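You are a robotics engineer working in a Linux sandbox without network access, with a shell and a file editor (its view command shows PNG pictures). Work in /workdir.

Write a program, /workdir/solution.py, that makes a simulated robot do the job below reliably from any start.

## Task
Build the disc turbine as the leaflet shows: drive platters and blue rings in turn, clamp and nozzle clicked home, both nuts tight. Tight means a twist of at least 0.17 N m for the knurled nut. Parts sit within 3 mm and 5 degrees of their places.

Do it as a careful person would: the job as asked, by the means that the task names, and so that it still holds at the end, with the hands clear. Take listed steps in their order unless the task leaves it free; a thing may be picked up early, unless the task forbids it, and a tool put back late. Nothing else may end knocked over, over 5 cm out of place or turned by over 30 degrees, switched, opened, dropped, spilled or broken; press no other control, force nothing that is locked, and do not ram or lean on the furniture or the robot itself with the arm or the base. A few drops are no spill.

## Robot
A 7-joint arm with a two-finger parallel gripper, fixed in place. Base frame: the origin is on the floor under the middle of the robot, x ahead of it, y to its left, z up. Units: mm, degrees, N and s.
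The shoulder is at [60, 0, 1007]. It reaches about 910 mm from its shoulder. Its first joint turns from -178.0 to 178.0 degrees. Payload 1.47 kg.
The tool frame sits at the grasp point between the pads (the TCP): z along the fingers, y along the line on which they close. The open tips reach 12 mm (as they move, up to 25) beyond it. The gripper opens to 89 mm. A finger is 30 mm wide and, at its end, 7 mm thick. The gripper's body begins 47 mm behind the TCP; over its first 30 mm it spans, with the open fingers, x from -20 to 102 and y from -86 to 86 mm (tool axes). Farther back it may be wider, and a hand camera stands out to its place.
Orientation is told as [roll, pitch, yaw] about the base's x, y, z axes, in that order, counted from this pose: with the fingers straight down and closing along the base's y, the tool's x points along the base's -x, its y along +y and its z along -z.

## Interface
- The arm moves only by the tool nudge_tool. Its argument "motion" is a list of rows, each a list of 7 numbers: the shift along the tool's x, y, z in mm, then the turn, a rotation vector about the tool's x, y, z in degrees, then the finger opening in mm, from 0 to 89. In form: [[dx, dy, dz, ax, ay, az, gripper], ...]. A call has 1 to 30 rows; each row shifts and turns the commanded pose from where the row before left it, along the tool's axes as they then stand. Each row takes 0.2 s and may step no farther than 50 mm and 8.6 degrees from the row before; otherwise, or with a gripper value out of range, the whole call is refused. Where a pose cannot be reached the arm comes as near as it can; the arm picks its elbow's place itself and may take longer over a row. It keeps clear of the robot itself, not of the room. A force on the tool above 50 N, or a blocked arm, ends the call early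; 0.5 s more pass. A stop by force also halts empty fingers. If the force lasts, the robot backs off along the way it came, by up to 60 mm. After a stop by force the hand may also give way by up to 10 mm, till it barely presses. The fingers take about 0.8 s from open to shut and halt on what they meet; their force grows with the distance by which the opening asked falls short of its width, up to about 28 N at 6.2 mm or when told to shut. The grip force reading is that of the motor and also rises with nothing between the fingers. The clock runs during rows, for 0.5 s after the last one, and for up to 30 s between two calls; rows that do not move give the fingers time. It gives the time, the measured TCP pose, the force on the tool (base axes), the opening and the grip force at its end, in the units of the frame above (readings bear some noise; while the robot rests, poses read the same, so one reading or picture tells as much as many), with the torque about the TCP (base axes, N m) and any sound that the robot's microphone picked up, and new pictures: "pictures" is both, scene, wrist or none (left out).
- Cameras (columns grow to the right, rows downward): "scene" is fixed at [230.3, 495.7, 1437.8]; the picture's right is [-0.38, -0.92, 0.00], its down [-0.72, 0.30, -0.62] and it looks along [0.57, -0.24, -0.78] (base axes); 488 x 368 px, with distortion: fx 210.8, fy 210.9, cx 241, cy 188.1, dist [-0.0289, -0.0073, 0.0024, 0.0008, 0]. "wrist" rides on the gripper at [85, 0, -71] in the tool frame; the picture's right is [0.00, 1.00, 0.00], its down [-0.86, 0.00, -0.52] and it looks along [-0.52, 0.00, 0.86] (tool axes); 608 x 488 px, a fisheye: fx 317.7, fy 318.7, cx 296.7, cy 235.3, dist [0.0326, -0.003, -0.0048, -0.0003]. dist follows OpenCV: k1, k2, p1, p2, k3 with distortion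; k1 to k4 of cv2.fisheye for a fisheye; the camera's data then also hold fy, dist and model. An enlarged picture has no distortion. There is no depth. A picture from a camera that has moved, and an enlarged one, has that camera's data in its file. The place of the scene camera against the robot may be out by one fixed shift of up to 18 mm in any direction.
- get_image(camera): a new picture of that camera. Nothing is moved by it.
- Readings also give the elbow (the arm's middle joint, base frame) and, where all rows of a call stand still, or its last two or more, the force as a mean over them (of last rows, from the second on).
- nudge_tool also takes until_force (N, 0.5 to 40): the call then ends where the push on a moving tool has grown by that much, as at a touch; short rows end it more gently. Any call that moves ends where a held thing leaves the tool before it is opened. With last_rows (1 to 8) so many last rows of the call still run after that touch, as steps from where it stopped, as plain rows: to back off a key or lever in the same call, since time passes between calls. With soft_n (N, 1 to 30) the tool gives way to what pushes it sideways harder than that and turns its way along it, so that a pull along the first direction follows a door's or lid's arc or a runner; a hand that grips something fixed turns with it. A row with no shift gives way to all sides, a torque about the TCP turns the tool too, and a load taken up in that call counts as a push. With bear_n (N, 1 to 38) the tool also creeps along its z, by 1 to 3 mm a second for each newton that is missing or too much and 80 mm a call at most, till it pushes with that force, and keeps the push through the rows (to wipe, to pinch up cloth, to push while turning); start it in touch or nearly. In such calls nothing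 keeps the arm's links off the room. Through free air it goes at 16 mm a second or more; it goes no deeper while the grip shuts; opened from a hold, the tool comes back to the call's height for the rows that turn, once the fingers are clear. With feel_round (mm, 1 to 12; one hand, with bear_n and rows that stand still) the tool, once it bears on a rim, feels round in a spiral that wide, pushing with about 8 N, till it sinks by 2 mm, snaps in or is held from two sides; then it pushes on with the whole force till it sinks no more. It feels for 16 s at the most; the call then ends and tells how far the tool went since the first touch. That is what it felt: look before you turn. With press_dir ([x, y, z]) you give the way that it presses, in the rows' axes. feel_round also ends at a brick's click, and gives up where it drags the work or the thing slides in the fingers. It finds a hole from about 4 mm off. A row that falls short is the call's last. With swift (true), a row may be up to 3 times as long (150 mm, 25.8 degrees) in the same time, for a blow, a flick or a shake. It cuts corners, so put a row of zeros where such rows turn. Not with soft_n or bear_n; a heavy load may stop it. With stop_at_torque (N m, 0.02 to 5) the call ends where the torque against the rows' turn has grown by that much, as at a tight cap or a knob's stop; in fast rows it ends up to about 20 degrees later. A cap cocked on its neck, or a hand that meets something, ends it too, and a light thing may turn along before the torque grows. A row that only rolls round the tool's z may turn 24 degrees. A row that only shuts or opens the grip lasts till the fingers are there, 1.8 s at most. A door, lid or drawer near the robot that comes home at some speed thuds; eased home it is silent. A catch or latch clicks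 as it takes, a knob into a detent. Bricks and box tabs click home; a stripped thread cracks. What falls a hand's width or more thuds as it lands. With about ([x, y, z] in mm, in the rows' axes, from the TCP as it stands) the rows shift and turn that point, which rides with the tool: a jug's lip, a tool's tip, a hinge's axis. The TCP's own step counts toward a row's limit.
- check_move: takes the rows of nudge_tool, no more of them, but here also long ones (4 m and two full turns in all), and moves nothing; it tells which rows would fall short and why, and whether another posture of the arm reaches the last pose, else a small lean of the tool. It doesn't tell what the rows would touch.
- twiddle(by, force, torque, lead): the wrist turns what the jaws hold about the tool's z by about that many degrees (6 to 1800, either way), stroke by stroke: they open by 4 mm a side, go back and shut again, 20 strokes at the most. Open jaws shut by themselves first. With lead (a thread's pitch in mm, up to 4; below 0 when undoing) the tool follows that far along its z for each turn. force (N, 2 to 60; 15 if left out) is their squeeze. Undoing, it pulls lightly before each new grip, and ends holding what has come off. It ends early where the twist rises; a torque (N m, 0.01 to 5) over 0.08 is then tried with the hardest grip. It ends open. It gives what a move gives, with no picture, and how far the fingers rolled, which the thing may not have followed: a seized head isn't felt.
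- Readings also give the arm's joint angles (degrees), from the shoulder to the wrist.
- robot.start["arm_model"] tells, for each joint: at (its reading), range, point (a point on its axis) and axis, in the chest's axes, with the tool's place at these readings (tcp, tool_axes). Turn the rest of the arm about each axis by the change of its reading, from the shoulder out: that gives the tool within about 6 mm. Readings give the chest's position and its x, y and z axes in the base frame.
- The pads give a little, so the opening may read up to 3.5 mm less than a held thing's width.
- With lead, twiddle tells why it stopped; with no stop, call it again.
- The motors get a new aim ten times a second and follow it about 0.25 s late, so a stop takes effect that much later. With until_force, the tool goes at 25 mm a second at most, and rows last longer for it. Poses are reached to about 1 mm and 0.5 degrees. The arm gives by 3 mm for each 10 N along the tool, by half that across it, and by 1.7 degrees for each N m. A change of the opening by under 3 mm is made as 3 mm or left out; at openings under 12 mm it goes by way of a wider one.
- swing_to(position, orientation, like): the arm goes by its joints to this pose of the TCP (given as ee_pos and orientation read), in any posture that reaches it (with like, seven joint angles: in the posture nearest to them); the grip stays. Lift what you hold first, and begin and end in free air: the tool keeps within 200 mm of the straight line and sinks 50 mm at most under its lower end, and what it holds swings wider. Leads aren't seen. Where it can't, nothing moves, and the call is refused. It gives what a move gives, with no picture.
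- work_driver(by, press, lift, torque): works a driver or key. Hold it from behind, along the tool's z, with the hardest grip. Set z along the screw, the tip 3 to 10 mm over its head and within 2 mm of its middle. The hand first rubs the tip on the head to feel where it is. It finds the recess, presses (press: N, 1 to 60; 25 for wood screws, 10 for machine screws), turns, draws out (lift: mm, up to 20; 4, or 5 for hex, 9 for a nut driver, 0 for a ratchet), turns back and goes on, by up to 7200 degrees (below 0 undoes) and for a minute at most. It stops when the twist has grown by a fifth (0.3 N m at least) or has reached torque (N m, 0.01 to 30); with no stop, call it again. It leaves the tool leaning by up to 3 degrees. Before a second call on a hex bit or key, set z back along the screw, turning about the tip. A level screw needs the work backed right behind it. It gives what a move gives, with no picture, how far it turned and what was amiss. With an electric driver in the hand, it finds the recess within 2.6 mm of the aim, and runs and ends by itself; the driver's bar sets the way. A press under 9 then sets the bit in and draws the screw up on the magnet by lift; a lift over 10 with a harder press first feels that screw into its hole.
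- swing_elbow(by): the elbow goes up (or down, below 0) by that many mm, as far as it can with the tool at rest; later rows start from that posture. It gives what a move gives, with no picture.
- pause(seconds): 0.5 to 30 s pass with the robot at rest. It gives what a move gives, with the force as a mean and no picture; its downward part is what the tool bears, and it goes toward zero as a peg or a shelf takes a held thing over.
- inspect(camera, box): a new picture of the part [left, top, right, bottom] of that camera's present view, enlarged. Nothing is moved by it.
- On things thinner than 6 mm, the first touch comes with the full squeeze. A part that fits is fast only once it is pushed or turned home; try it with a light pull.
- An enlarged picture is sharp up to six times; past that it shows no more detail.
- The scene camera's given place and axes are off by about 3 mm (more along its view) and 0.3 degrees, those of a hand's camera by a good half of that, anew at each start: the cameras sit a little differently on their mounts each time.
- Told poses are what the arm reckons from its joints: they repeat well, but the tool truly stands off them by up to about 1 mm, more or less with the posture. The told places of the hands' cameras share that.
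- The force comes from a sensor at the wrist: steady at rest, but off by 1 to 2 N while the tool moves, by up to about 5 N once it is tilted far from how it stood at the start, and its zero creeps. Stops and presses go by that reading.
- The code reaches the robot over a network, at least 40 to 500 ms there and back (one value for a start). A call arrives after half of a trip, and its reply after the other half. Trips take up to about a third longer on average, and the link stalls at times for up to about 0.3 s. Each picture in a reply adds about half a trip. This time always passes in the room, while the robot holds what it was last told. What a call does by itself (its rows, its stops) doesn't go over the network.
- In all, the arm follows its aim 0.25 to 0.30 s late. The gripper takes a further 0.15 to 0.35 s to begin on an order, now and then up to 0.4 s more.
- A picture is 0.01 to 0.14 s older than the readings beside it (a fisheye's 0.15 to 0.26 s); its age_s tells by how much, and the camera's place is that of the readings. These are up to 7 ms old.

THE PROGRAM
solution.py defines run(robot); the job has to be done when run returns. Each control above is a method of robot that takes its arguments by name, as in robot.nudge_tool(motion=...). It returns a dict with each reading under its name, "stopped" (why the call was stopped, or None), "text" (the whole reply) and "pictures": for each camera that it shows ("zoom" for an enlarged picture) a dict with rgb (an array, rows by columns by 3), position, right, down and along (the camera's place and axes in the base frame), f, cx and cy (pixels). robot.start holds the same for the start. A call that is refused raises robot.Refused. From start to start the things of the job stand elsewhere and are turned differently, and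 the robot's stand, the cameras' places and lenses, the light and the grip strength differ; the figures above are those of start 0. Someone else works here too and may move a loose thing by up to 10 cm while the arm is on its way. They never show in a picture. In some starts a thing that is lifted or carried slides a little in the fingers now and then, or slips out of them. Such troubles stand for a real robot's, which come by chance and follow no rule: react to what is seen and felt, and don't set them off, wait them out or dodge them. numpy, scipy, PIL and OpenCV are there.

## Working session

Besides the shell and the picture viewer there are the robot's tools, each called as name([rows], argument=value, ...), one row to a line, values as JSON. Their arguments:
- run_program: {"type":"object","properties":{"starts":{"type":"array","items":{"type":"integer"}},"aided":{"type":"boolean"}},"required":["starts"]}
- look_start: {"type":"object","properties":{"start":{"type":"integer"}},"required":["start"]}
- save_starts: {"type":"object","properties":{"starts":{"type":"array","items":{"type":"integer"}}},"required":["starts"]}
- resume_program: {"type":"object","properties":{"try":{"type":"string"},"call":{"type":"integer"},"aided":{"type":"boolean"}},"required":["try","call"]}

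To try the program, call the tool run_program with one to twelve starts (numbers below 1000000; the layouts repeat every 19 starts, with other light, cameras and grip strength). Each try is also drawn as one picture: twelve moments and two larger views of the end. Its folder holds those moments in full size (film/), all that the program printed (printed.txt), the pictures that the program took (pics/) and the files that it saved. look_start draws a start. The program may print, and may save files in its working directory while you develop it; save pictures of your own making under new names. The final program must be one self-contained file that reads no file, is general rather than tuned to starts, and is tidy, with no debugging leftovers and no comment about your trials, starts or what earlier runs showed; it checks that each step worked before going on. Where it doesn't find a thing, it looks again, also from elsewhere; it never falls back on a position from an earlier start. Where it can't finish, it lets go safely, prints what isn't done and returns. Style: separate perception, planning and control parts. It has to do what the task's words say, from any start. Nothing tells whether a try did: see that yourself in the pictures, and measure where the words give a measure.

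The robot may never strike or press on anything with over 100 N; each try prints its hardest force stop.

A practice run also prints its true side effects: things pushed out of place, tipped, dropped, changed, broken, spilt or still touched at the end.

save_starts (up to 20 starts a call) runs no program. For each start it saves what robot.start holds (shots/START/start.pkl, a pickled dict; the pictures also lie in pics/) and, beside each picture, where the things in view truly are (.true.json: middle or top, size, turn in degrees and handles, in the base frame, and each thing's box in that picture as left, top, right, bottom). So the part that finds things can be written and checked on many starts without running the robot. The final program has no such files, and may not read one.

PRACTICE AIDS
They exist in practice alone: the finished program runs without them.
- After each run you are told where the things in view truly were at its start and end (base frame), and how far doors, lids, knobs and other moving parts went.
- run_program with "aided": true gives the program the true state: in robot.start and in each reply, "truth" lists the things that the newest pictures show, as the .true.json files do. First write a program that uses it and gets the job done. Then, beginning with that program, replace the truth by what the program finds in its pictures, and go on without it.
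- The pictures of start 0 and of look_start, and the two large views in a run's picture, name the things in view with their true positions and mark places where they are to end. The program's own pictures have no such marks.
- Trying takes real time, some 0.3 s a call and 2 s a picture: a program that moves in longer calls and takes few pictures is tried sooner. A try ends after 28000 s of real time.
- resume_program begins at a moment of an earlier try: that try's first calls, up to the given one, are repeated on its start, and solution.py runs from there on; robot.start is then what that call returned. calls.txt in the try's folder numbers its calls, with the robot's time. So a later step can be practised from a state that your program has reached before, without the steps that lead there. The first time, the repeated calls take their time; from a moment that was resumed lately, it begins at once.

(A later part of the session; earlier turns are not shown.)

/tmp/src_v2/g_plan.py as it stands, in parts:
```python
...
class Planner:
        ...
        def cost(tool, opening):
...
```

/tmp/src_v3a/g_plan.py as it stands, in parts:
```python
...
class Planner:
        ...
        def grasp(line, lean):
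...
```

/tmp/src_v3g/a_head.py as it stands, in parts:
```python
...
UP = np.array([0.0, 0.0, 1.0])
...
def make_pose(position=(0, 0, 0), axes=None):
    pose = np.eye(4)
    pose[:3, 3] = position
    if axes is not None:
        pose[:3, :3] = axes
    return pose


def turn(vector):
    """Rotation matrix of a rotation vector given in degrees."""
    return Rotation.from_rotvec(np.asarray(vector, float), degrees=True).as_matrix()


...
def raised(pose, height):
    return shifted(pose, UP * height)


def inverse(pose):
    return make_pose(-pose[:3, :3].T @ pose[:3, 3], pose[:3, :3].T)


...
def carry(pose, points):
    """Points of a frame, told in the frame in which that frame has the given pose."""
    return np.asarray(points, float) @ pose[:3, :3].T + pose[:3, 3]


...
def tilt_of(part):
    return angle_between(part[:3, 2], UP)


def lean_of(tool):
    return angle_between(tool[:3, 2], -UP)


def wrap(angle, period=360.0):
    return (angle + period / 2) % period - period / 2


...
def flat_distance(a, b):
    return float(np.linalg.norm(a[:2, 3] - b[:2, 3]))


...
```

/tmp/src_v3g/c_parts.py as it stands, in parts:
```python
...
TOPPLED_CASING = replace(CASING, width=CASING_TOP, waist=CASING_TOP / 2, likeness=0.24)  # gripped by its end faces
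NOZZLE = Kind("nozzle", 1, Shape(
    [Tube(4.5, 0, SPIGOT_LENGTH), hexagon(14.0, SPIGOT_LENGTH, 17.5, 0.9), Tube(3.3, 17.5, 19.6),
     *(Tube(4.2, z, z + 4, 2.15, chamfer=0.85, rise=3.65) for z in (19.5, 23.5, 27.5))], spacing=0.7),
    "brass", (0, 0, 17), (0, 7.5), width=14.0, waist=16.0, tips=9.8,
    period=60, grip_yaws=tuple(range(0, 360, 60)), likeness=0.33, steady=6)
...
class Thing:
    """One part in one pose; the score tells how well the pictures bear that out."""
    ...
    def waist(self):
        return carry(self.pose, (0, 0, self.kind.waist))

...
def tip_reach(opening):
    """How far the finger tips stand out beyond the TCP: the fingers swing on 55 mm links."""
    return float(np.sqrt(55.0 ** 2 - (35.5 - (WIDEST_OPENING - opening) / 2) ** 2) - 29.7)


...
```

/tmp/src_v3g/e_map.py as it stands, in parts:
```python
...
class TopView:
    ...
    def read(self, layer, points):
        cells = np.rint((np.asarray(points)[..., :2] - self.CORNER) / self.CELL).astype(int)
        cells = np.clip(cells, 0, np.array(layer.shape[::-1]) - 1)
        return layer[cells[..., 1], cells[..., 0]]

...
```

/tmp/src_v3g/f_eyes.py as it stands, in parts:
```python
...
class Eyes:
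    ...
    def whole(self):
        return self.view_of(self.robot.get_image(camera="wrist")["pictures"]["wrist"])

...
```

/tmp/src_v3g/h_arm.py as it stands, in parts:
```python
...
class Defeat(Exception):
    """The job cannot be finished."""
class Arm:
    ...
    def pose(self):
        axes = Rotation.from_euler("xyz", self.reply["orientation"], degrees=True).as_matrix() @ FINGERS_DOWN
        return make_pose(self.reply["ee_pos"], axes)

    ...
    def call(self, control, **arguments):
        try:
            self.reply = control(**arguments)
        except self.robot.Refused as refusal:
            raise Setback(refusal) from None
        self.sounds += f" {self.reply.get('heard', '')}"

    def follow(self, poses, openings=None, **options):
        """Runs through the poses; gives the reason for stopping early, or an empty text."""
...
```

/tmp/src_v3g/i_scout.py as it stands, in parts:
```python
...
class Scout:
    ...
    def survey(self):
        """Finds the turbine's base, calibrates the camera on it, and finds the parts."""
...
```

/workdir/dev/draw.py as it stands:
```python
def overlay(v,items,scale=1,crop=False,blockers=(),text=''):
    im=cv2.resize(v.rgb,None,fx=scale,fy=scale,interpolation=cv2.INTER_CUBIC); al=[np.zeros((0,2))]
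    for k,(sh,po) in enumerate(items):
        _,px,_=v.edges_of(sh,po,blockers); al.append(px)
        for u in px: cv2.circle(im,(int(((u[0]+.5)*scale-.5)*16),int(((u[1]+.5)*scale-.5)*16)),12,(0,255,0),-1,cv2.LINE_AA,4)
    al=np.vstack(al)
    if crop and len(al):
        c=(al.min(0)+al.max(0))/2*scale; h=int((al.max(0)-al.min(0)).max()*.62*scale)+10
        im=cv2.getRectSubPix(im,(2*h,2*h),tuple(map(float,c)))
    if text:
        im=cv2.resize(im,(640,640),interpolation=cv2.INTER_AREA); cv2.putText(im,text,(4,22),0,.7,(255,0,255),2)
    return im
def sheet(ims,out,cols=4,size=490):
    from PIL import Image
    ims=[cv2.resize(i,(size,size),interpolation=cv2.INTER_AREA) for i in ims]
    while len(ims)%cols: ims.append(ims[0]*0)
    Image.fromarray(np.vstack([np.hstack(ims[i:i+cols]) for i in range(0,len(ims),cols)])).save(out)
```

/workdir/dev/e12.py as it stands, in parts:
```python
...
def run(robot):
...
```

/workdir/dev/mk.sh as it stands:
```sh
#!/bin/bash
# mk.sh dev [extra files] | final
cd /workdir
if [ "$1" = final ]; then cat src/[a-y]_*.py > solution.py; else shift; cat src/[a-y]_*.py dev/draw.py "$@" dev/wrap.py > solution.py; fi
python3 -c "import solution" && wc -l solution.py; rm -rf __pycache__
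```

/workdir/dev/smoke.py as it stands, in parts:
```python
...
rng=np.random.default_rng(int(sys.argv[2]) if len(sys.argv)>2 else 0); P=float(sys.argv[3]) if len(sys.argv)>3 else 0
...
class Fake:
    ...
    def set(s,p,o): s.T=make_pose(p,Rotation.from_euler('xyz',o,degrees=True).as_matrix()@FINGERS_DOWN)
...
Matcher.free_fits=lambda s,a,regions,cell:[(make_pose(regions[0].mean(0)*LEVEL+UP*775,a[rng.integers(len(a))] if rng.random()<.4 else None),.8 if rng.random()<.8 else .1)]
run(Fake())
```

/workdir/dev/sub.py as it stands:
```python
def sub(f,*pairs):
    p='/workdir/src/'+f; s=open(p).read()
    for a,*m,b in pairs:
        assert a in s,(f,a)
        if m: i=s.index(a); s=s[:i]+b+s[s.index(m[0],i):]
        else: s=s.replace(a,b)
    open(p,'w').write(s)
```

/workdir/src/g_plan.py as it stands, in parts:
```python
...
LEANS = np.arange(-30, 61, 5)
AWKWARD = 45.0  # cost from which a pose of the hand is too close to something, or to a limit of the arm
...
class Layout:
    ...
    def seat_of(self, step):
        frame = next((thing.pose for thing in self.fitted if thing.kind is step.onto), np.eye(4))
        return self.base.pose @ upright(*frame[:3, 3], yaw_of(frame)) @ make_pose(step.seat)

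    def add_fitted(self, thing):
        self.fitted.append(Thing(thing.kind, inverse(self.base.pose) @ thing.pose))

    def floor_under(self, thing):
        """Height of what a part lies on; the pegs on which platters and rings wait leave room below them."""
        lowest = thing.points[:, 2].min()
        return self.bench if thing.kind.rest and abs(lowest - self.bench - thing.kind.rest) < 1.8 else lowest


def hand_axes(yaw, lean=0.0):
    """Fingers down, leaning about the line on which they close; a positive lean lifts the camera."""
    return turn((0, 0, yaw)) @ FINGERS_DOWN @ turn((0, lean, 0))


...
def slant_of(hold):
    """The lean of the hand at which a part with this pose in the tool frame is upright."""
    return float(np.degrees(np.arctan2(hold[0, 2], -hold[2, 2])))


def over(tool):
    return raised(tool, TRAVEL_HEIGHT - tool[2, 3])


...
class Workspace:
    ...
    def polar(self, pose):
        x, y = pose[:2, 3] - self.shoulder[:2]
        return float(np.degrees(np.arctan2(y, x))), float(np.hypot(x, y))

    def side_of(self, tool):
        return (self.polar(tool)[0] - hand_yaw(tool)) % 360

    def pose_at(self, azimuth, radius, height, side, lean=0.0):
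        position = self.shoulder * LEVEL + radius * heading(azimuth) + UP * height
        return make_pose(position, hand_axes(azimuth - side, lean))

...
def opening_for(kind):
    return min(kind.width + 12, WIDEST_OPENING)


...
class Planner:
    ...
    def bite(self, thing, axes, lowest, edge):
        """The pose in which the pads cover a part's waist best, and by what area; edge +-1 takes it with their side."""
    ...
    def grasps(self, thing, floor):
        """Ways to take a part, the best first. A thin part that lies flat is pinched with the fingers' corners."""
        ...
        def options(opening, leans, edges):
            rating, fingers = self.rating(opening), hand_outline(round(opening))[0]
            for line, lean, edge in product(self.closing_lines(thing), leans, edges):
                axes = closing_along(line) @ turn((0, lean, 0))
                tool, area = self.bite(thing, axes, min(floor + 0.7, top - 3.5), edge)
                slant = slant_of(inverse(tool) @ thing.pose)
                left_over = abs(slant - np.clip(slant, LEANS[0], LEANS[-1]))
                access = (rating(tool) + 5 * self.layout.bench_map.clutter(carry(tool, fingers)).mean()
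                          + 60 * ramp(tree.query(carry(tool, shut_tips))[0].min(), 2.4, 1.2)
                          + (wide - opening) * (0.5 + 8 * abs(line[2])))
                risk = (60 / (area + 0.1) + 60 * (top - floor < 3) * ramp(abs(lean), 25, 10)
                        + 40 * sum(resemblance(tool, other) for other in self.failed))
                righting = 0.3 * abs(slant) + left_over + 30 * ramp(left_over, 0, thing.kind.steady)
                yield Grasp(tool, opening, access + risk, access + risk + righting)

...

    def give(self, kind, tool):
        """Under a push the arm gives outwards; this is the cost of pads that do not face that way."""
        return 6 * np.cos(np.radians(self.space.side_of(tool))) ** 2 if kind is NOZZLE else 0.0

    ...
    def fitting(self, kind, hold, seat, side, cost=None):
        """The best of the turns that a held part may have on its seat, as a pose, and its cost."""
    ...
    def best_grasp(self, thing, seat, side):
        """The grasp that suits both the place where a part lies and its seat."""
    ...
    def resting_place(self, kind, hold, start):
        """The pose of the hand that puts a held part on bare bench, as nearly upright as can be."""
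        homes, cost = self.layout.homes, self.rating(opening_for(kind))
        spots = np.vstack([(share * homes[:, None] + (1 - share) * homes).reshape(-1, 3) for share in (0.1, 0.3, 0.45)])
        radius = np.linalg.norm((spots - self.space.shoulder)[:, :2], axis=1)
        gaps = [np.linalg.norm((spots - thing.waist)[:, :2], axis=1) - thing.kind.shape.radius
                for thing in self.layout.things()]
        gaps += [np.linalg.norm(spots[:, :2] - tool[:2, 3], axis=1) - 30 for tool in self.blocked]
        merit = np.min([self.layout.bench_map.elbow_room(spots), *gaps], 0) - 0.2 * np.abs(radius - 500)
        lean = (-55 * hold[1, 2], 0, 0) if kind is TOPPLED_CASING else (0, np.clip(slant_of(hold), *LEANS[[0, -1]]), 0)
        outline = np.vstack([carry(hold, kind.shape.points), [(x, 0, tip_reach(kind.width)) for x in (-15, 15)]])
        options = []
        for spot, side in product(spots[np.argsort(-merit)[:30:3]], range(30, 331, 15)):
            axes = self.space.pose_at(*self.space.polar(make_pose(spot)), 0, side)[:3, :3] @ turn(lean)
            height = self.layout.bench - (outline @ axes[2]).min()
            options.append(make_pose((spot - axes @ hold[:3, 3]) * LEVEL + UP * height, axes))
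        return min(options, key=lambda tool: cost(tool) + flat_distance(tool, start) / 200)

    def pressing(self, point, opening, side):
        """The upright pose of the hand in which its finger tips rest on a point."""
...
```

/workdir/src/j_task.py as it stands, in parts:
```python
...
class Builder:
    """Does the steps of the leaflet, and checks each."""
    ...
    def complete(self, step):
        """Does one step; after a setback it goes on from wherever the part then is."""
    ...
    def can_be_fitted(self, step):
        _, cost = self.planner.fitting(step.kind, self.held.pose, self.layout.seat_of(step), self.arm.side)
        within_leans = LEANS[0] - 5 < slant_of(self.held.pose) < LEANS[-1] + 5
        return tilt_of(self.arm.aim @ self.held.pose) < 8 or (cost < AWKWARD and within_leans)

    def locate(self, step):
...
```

```bash
cd /workdir && dev/mk.sh final && cat > dev/tnoz.py <<'EOF'
import sys,re
src=open('/workdir/dev/smoke.py').read().replace('run(Fake())','')
sys.argv=['x','016_start47','1']
exec(src)
b=Builder(Fake()); b.scout.survey()
st={q.name:q for q in b.steps}
for q in b.steps[:12]:
    t=next(x for x in b.layout.loose if x.kind is q.kind); b.layout.loose.remove(t)
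    b.layout.add_fitted(Thing(q.kind,b.layout.seat_of(q)))
b.layout.loose=[x for x in b.layout.loose if x.kind is not NOZZLE]
P=b.planner; seat=b.layout.seat_of(st['nozzle']); print('seat',seat[:3,3], 'bench', b.layout.bench)
hold=inverse(P.space.pose_at(0,500,800,90))@make_pose(P.space.pose_at(0,500,800,90)[:3,3]-UP*30)
spot=P.resting_place(NOZZLE,hold,b.arm.aim)[:3,3]; print('spot',spot,P.space.polar(make_pose(spot)))
az=P.space.polar(make_pose(spot))[0]
rating=P.rating(26)
for yaw in range(0,181,30):
    axes=turn((0,0,az+yaw))@turn((0,90,0))
    th=Thing(NOZZLE,make_pose((spot[0],spot[1],b.layout.bench+7),axes)@make_pose((0,0,-16)))
    gs=P.grasps(th,b.layout.floor_under(th))
    print('top points', yaw, 'floor', round(b.layout.floor_under(th)-b.layout.bench,1))
    seen=set()
    for g in gs:
        h=inverse(g.tool)@th.pose; sl=round(slant_of(h)/5)*5
        if sl in seen or not -100<sl<100: continue
        seen.add(sl)
        if len(seen)>9: break
        w=carry(h,(0,0,16))
        print(f'   slant {sl} cost {g.cost:.0f} hazard {g.hazard:.0f} rating {rating(g.tool):.0f} side {P.space.side_of(g.tool):.0f} across {w[0]:.0f} back {tip_reach(14)-w[2]:.1f} fit {P.fitting(NOZZLE,h,seat,90)[1]:.0f}')
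EOF
time python3 dev/tnoz.py
```

```text
2055 solution.py
seat [373.60036546 379.58986502 791.43185014] bench 739.5363756653549
spot [465.29741511 386.1931341  769.53637567] (43.618013067293965, 560.1141024260457)
top points 0 floor -1.1
   slant 75 cost 81 hazard 13 rating 12 side 180 across 0 back 3.3 fit 95
   slant 80 cost 84 hazard 10 rating 9 side 180 across 0 back 4.5 fit 118
   slant 85 cost 88 hazard 8 rating 7 side 180 across 0 back 6.0 fit 137
   slant 90 cost 92 hazard 5 rating 5 side 180 across -0 back 7.3 fit 212
   slant 95 cost 100 hazard 7 rating 6 side 180 across -0 back 6.0 fit 324
   slant -80 cost 205 hazard 101 rating 98 side 359 across -8 back 2.5 fit 264
   slant -75 cost 209 hazard 111 rating 110 side 0 across -0 back 3.3 fit 233
   slant -85 cost 209 hazard 99 rating 97 side 359 across -0 back 2.5 fit 308
   slant -90 cost 227 hazard 110 rating 132 side 359 across 10 back 3.8 fit 279
top points 30 floor -1.1
   slant 75 cost 74 hazard 7 rating 6 side 150 across 0 back 3.3 fit 95
   slant 80 cost 79 hazard 5 rating 4 side 150 across 0 back 4.5 fit 118
   slant 85 cost 84 hazard 4 rating 3 side 150 across 0 back 6.0 fit 137
   slant 90 cost 89 hazard 2 rating 2 side 150 across 0 back 7.3 fit 212
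   slant 95 cost 97 hazard 3 rating 3 side 150 across -0 back 6.0 fit 324
   slant -80 cost 115 hazard 11 rating 10 side 330 across -1 back 3.0 fit 268
   slant -90 cost 118 hazard 1 rating 0 side 330 across -0 back 7.3 fit 314
   slant -85 cost 121 hazard 10 rating 9 side 330 across -0 back 4.0 fit 333
   slant -95 cost 126 hazard 2 rating 1 side 330 across 0 back 6.0 fit 327
top points 60 floor -1.1
   slant -30 cost 54 hazard 45 rating 40 side 301 across -12 back 3.3 fit 17
   slant 75 cost 75 hazard 7 rating 6 side 121 across 0 back 3.3 fit 95
   slant 80 cost 80 hazard 6 rating 5 side 120 across 0 back 4.5 fit 118
   slant -35 cost 81 hazard 40 rating 36 side 301 across -10 back 2.5 fit 17
   slant 85 cost 85 hazard 4 rating 4 side 120 across 0 back 6.0 fit 137
   slant 90 cost 90 hazard 3 rating 3 side 120 across -0 back 7.3 fit 212
   slant 95 cost 98 hazard 5 rating 4 side 120 across -0 back 6.0 fit 324
   slant -75 cost 104 hazard 6 rating 5 side 301 across -0 back 3.3 fit 233
   slant -80 cost 109 hazard 5 rating 4 side 300 across -0 back 4.5 fit 281
top points 90 floor -1.1
   slant -30 cost 57 hazard 48 rating 43 side 271 across -12 back 3.3 fit 15
   slant 75 cost 73 hazard 5 rating 4 side 91 across 0 back 3.3 fit 95
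   slant 80 cost 78 hazard 4 rating 3 side 90 across 0 back 4.5 fit 118
   slant -35 cost 83 hazard 42 rating 70 side 271 across -10 back 2.5 fit 17
   slant 85 cost 83 hazard 2 rating 2 side 90 across 0 back 6.0 fit 137
   slant 90 cost 88 hazard 1 rating 0 side 90 across -0 back 7.3 fit 212
   slant 95 cost 97 hazard 3 rating 2 side 90 across -0 back 6.0 fit 324
   slant -75 cost 102 hazard 5 rating 4 side 271 across -0 back 3.3 fit 233
   slant -80 cost 107 hazard 3 rating 3 side 270 across -0 back 4.5 fit 281
top points 120 floor -1.1
   slant 80 cost 84 hazard 10 rating 9 side 60 across 1 back 3.0 fit 124
   slant 85 cost 87 hazard 7 rating 6 side 60 across 0 back 4.0 fit 128
   slant 90 cost 90 hazard 3 rating 2 side 60 across 0 back 7.3 fit 212
   slant 95 cost 95 hazard 2 rating 1 side 60 across -0 back 6.0 fit 324
   slant -75 cost 105 hazard 8 rating 7 side 241 across -0 back 3.3 fit 233
   slant -80 cost 109 hazard 5 rating 4 side 240 across -0 back 4.5 fit 281
   slant -85 cost 114 hazard 3 rating 3 side 240 across -0 back 6.0 fit 297
   slant -90 cost 118 hazard 1 rating 1 side 240 across -0 back 7.3 fit 314
   slant -95 cost 126 hazard 3 rating 2 side 240 across 0 back 6.0 fit 327
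top points 150 floor -1.1
   slant 90 cost 90 hazard 3 rating 2 side 30 across -0 back 7.3 fit 212
   slant 95 cost 101 hazard 7 rating 7 side 30 across -0 back 4.0 fit 349
   slant -80 cost 109 hazard 5 rating 4 side 210 across -0 back 4.5 fit 281
   slant -85 cost 114 hazard 3 rating 3 side 210 across -0 back 6.0 fit 297
   slant -75 cost 114 hazard 17 rating 15 side 210 across -0 back 3.3 fit 233
   slant -90 cost 119 hazard 2 rating 2 side 210 across 0 back 7.3 fit 314
   slant -95 cost 127 hazard 4 rating 3 side 210 across 0 back 6.0 fit 327
   slant 85 cost 148 hazard 68 rating 67 side 30 across 0 back 6.0 fit 137
   slant 80 cost 181 hazard 107 rating 107 side 30 across 0 back 4.5 fit 118
top points 180 floor -1.1
   slant -80 cost 112 hazard 8 rating 7 side 180 across -1 back 3.0 fit 268
   slant -85 cost 117 hazard 7 rating 6 side 180 across -0 back 6.0 fit 297
   slant -90 cost 122 hazard 5 rating 5 side 180 across 0 back 7.3 fit 314
   slant -75 cost 130 hazard 33 rating 32 side 180 across -0 back 3.3 fit 233
   slant -95 cost 131 hazard 8 rating 7 side 180 across 0 back 6.0 fit 327
   slant 95 cost 192 hazard 99 rating 97 side 359 across -0 back 2.5 fit 339
   slant 90 cost 197 hazard 110 rating 132 side 359 across 10 back 3.8 fit 193
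   slant 85 cost 210 hazard 130 rating 149 side 359 across 10 back 3.3 fit 166
   slant 80 cost 239 hazard 165 rating 162 side 359 across 8 back 2.5 fit 133
real	0m29.370s
user	0m29.586s
sys	0m0.738s
```

```bash
cd /workdir && cp -r src /tmp/src_v3h && python3 - <<'EOF'
exec(open('dev/sub.py').read())
sub('g_plan.py',
('''        lean = (-55 * hold[1, 2], 0, 0) if kind is TOPPLED_CASING else (0, np.clip(slant_of(hold), *LEANS[[0, -1]]), 0)
        outline =''','''        slant = slant_of(hold)
        lying = kind is not TOPPLED_CASING and abs(slant - nearest_lean(slant)) > 2 * kind.steady
        lean = (0, nearest_lean(slant - lying * np.copysign(90, slant)), 0)
        if kind is TOPPLED_CASING:
            lean = (-55 * hold[1, 2], 0, 0)
        outline ='''),
('''        return min(options, key=lambda tool: cost(tool) + flat_distance(tool, start) / 200)
''','''        return min(options, key=lambda tool: cost(tool) + flat_distance(tool, start) / 200
                   + (cost(self.grasp_from_top_end(Thing(kind, tool @ hold))) if lying else 0))
'''),
('''        """The pose of the hand that puts a held part on bare bench, as nearly upright as can be."""
''','''        """The pose of the hand that stands a held part on bare bench, or else lays it ready for a better grasp."""
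'''),
('''abs(slant - np.clip(slant, LEANS[0], LEANS[-1]))''','''abs(slant - nearest_lean(slant))'''),
('''def over(tool):
''','''def nearest_lean(angle):
    return float(np.clip(angle, LEANS[0], LEANS[-1]))


def over(tool):
'''),
('''    def give(self, kind, tool):
''','''    def grasp_from_top_end(self, thing):
        """The pose in which a hand that leans as far as it can takes a lying part."""
        axes = hand_axes(np.degrees(np.arctan2(thing.pose[1, 2], thing.pose[0, 2])), LEANS[-1])
        return self.bite(thing, axes, self.layout.bench - 1, 0)[0]

    def give(self, kind, tool):
'''))
EOF
dev/mk.sh final; cat >> dev/tnoz.py <<'EOF'
print('---- laid')
for yaw in range(0,360,45):
    axes=turn((0,0,az+yaw))@turn((0,90,0))
    th=Thing(NOZZLE,make_pose((spot[0],spot[1],b.layout.bench+7),axes)@make_pose((0,0,-16)))
    g=P.best_grasp(th,seat,90); h=inverse(g.tool)@th.pose
    t0=__import__('time').time(); tool=P.resting_place(NOZZLE,h,g.tool); t0=__import__('time').time()-t0
    t2=Thing(NOZZLE,tool@h); ax=t2.pose[:3,2]
    s=f'{yaw} slant {slant_of(h):.0f} -> lean {lean_of(tool):.0f} side {P.space.side_of(tool):.0f} r {P.space.polar(tool)[1]:.0f} tilt {tilt_of(t2.pose):.0f} waist {t2.waist[2]-b.layout.bench:.1f} dir {wrap(np.degrees(np.arctan2(ax[1],ax[0]))-P.space.polar(tool)[0]):.0f} {t0:.1f}s'
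    if tilt_of(t2.pose)>45:
        t2.pose=raised(t2.pose,b.layout.bench+7-t2.waist[2])
        g=P.best_grasp(t2,seat,90); s+=f' next slant {slant_of(inverse(g.tool)@t2.pose):.0f} cost {g.cost:.0f}'
    print(s)
EOF
sed -i 's/^for yaw in range(0,181,30):/for yaw in []:/' dev/tnoz.py; time python3 dev/tnoz.py; for s in 25 28 26; do grep -E "truth air nozzle" runs/029_start$s/printed.txt | tail -3; done; W=190 dev/log.sh 029_start29 nozzle "not on its seat" | tail -32
```

```text
2069 solution.py
seat [373.60036546 379.58986502 791.43185014] bench 739.5363756653549
spot [465.29741511 386.1931341  769.53637567] (43.618013067293965, 560.1141024260457)
---- laid
0 slant 80 -> lean 10 side 252 r 526 tilt 90 waist 8.1 dir -72 0.5s next slant -30 cost 27
45 slant 80 -> lean 10 side 252 r 526 tilt 90 waist 8.1 dir -72 0.5s next slant -30 cost 27
90 slant -30 -> lean 30 side 298 r 590 tilt 0 waist 16.3 dir -28 0.2s
135 slant 90 -> lean 0 side 253 r 522 tilt 90 waist 8.1 dir -73 0.4s next slant -30 cost 27
180 slant -80 -> lean 10 side 73 r 523 tilt 90 waist 8.0 dir -73 0.5s next slant -30 cost 28
225 slant 80 -> lean 10 side 252 r 526 tilt 90 waist 8.1 dir -72 0.5s next slant -30 cost 27
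270 slant 80 -> lean 10 side 253 r 523 tilt 90 waist 8.1 dir -73 0.5s next slant -30 cost 27
315 slant 80 -> lean 10 side 252 r 526 tilt 90 waist 8.1 dir -72 0.5s next slant -30 cost 27
       truth air nozzle [552, 242, 747, 90] y18.0
       truth air nozzle [448, 428, 868, 0] y10.0
       truth air nozzle [448, 427, 807, 3] y9.0
       truth air nozzle [567, 249, 747, 90] y28.0
       truth air nozzle [375, 378, 868, 0] y28.0
       truth air nozzle [375, 379, 807, 4] y26.0
       truth air nozzle [443, 300, 868, 0] y-146.0
       truth air nozzle [443, 303, 809, 8] y-164.0
       truth air nozzle [443, 303, 809, 11] y-163.0
#117 {25,uf: 6.0} p=[471.9,249.3,826.1] o=[2.1,-34.1,92.1] F=[0.6,-0.1,-0.2] T=[0.12,0.17,0.04] w=14.0 stopped in row 23: FORCE
 lower [ 0.1 -0.1 6.6]
#118 {2} p=[471.9,249.2,826.0] o=[1.9,-34.4,92.1] F=[1.4,0.6,3.5] T=[0.19,0.17,0.03] w=14.0 
#119 {2} p=[471.8,249.0,825.4] o=[1.9,-34.6,92.1] F=[0.9,1.2,8.5] T=[0.23,0.22,-0.01] w=14.0 
#120 {2} p=[471.5,248.8,824.6] o=[1.9,-34.7,92.1] F=[-0.5,-0.5,13.0] T=[0.23,0.3,0.01] w=14.0 
#121 {2} p=[470.8,248.4,823.8] o=[1.8,-34.9,92.2] F=[-0.9,-0.8,15.3] T=[0.27,0.29,-0.01] w=14.0 
#122 {2} p=[470.8,248.2,822.7] o=[1.9,-35.0,92.2] F=[-2.9,-2.2,19.3] T=[0.36,0.37,0.06] w=14.0 
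#123 {2} p=[471.1,247.9,821.8] o=[1.8,-35.3,92.2] F=[-2.2,-1.8,21.4] T=[0.46,0.38,0.03] w=14.0 
#124 {2} p=[470.6,247.4,821.4] o=[1.8,-35.5,92.0] F=[-3.4,-3.6,26.1] T=[0.5,0.44,0.04] w=14.0 
#125 {2} p=[470.5,247.1,821.0] o=[1.8,-35.6,92.0] F=[-3.1,-3.0,29.4] T=[0.54,0.48,-0.01] w=14.0 
#126 {2} p=[470.4,246.5,820.3] o=[1.6,-35.7,92.0] F=[-2.6,-3.7,32.8] T=[0.58,0.5,-0.04] w=14.3 
#127 {2} p=[470.2,246.1,819.4] o=[1.7,-35.9,92.0] F=[-3.9,-5.0,36.7] T=[0.6,0.55,-0.02] w=14.3 
#128 {5} p=[469.8,246.0,819.4] o=[1.9,-35.9,91.6] F=[0.5,0.3,0.6] T=[0.07,0.24,-0.03] w=14.3 
 truth air nozzle [468,271,811,20] y89.0
 fit nozzle score 0.22 at [468.6 276.41 792.27] yaw 176.5 tilt 1.8 change [-3.13 -0.23 1.67 7.06 1.3 7.33]
 fit nozzle score 0.30 at [467.95 280.07 796.08] yaw -148.1 tilt 23.8 change [ -4.28 0.31 -1.06 -10.14 -20.4 -27.14]
#131 {2} p=[469.8,245.8,819.6] o=[1.7,-36.2,91.8] F=[0.2,0.5,6.0] T=[0.12,0.32,0.03] w=14.3 
#132 {2} p=[469.8,245.7,819.5] o=[1.6,-36.4,91.8] F=[0.4,0.7,9.4] T=[0.22,0.31,0.03] w=14.3 
#133 {2} p=[469.8,245.6,819.4] o=[1.7,-36.7,91.8] F=[-1.3,-0.1,13.8] T=[0.31,0.37,0.04] w=14.3 
#134 {2} p=[469.8,245.8,819.2] o=[1.5,-37.0,91.8] F=[-1.7,-1.4,19.5] T=[0.41,0.41,0.05] w=14.3 
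#135 {2} p=[469.7,245.6,819.0] o=[1.2,-37.3,91.9] F=[0.6,-0.1,22.2] T=[0.51,0.37,-0.02] w=14.3 
#136 {2} p=[469.7,245.4,818.7] o=[1.2,-37.6,91.9] F=[-0.9,-0.6,26.4] T=[0.6,0.41,-0.04] w=14.3 
#137 {2} p=[469.5,244.8,817.9] o=[1.1,-37.8,91.9] F=[-1.0,-1.5,31.8] T=[0.64,0.46,-0.01] w=14.3 
#138 {2} p=[469.2,243.6,815.8] o=[1.1,-37.8,91.8] F=[0.4,-1.8,30.1] T=[0.68,0.42,-0.04] w=14.9 
#139 {2} p=[468.9,242.5,814.1] o=[1.1,-37.9,91.8] F=[-1.2,-5.1,32.6] T=[0.71,0.44,0.0] w=14.9 
#140 {2} p=[467.6,241.9,814.9] o=[1.3,-38.3,92.2] F=[-4.7,-3.1,4.8] T=[0.13,0.13,0.39] w=7.3 heard: thud | stopped in row 1: the held thing left the tool
#141 {1} p=[468.1,241.9,814.9] o=[1.1,-38.3,92.1] F=[1.0,-0.1,-0.5] T=[0.11,0.16,0.06] w=26.5 
#142 {7} p=[468.9,242.2,878.6] o=[1.2,-38.3,91.7] F=[1.1,0.1,-0.5] T=[0.1,0.16,0.08] w=26.5 
#143 {12} p=[476.4,280.1,899.2] o=[0.0,0.3,98.4] F=[0.4,-0.1,-0.9] T=[0.03,0.07,0.01] w=26.5 
 truth air nozzle [421,296,762,90] y72.0
 fit nozzle score 0.20 at [471.37 275.29 788.35] yaw 126.4 tilt 1.8 change [ 1.39 -0.86 -9.78 1.59 -0.83 -0.89]
nozzle: it is not on its seat
real	0m51.580s
user	0m51.817s
sys	0m0.724s
```

```bash
cd /workdir && python3 - <<'EOF'
exec(open('dev/sub.py').read())
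sub('j_task.py',
('''        within_leans = LEANS[0] - 5 < slant_of(self.held.pose) < LEANS[-1] + 5
        return tilt_of(self.arm.aim @ self.held.pose) < 8 or (cost < AWKWARD and within_leans)
''','''        slant = slant_of(self.held.pose)
        may_lean = abs(slant - nearest_lean(slant)) < 5 and step.fastening != "plug"  # a push would turn it in the pads
        return tilt_of(self.arm.aim @ self.held.pose) < 8 or (cost < AWKWARD and may_lean)
'''))
EOF
cat > dev/e13.py <<'EOF'


_full = run
def run(robot):
    global ARCS, ATTEMPTS
    import os, time
    s = int(os.environ.get('S9') or os.getcwd().split('start')[-1]); rng = np.random.default_rng(s)
    ARCS, ATTEMPTS = ARCS[:2], 4
    b = Builder(robot); a = b.arm; t0 = time.time()
    b.scout.survey()
    state = {'n': None}; follow = a.follow
    def dropping(poses, openings=None, **o):
        if time.time() - t0 > 1050: raise Defeat('test time is over')
        if state['n'] and b.held and len(poses) > 3:
            state['n'] = None
            k = min(int(rng.integers(7, 9)), len(poses) - 1)
            follow(poses[:k + 2], ([a.opening] * (k - 1) + [opening_for(b.held.kind)] * 3)[:len(poses)], **o)
            a.call(robot.pause, seconds=2); b.eyes.whole()
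            return 'dropped for the test'
        return follow(poses, openings, **o)
    a.follow = dropping
    for st in [q for q in b.steps if q.name in ('casing', 'nozzle')]:
        state['n'] = st.kind is NOZZLE; b.steps = [st]
        try: b.complete(st)
        except Defeat as e:
            print('defeat:', e); return
    print('test: done')
EOF
dev/mk.sh final && python3 dev/smoke.py 016_start47 1 | tail -3; dev/mk.sh dev dev/e13.py
```

```text
2070 solution.py
The turbine is built.
2191 solution.py
```

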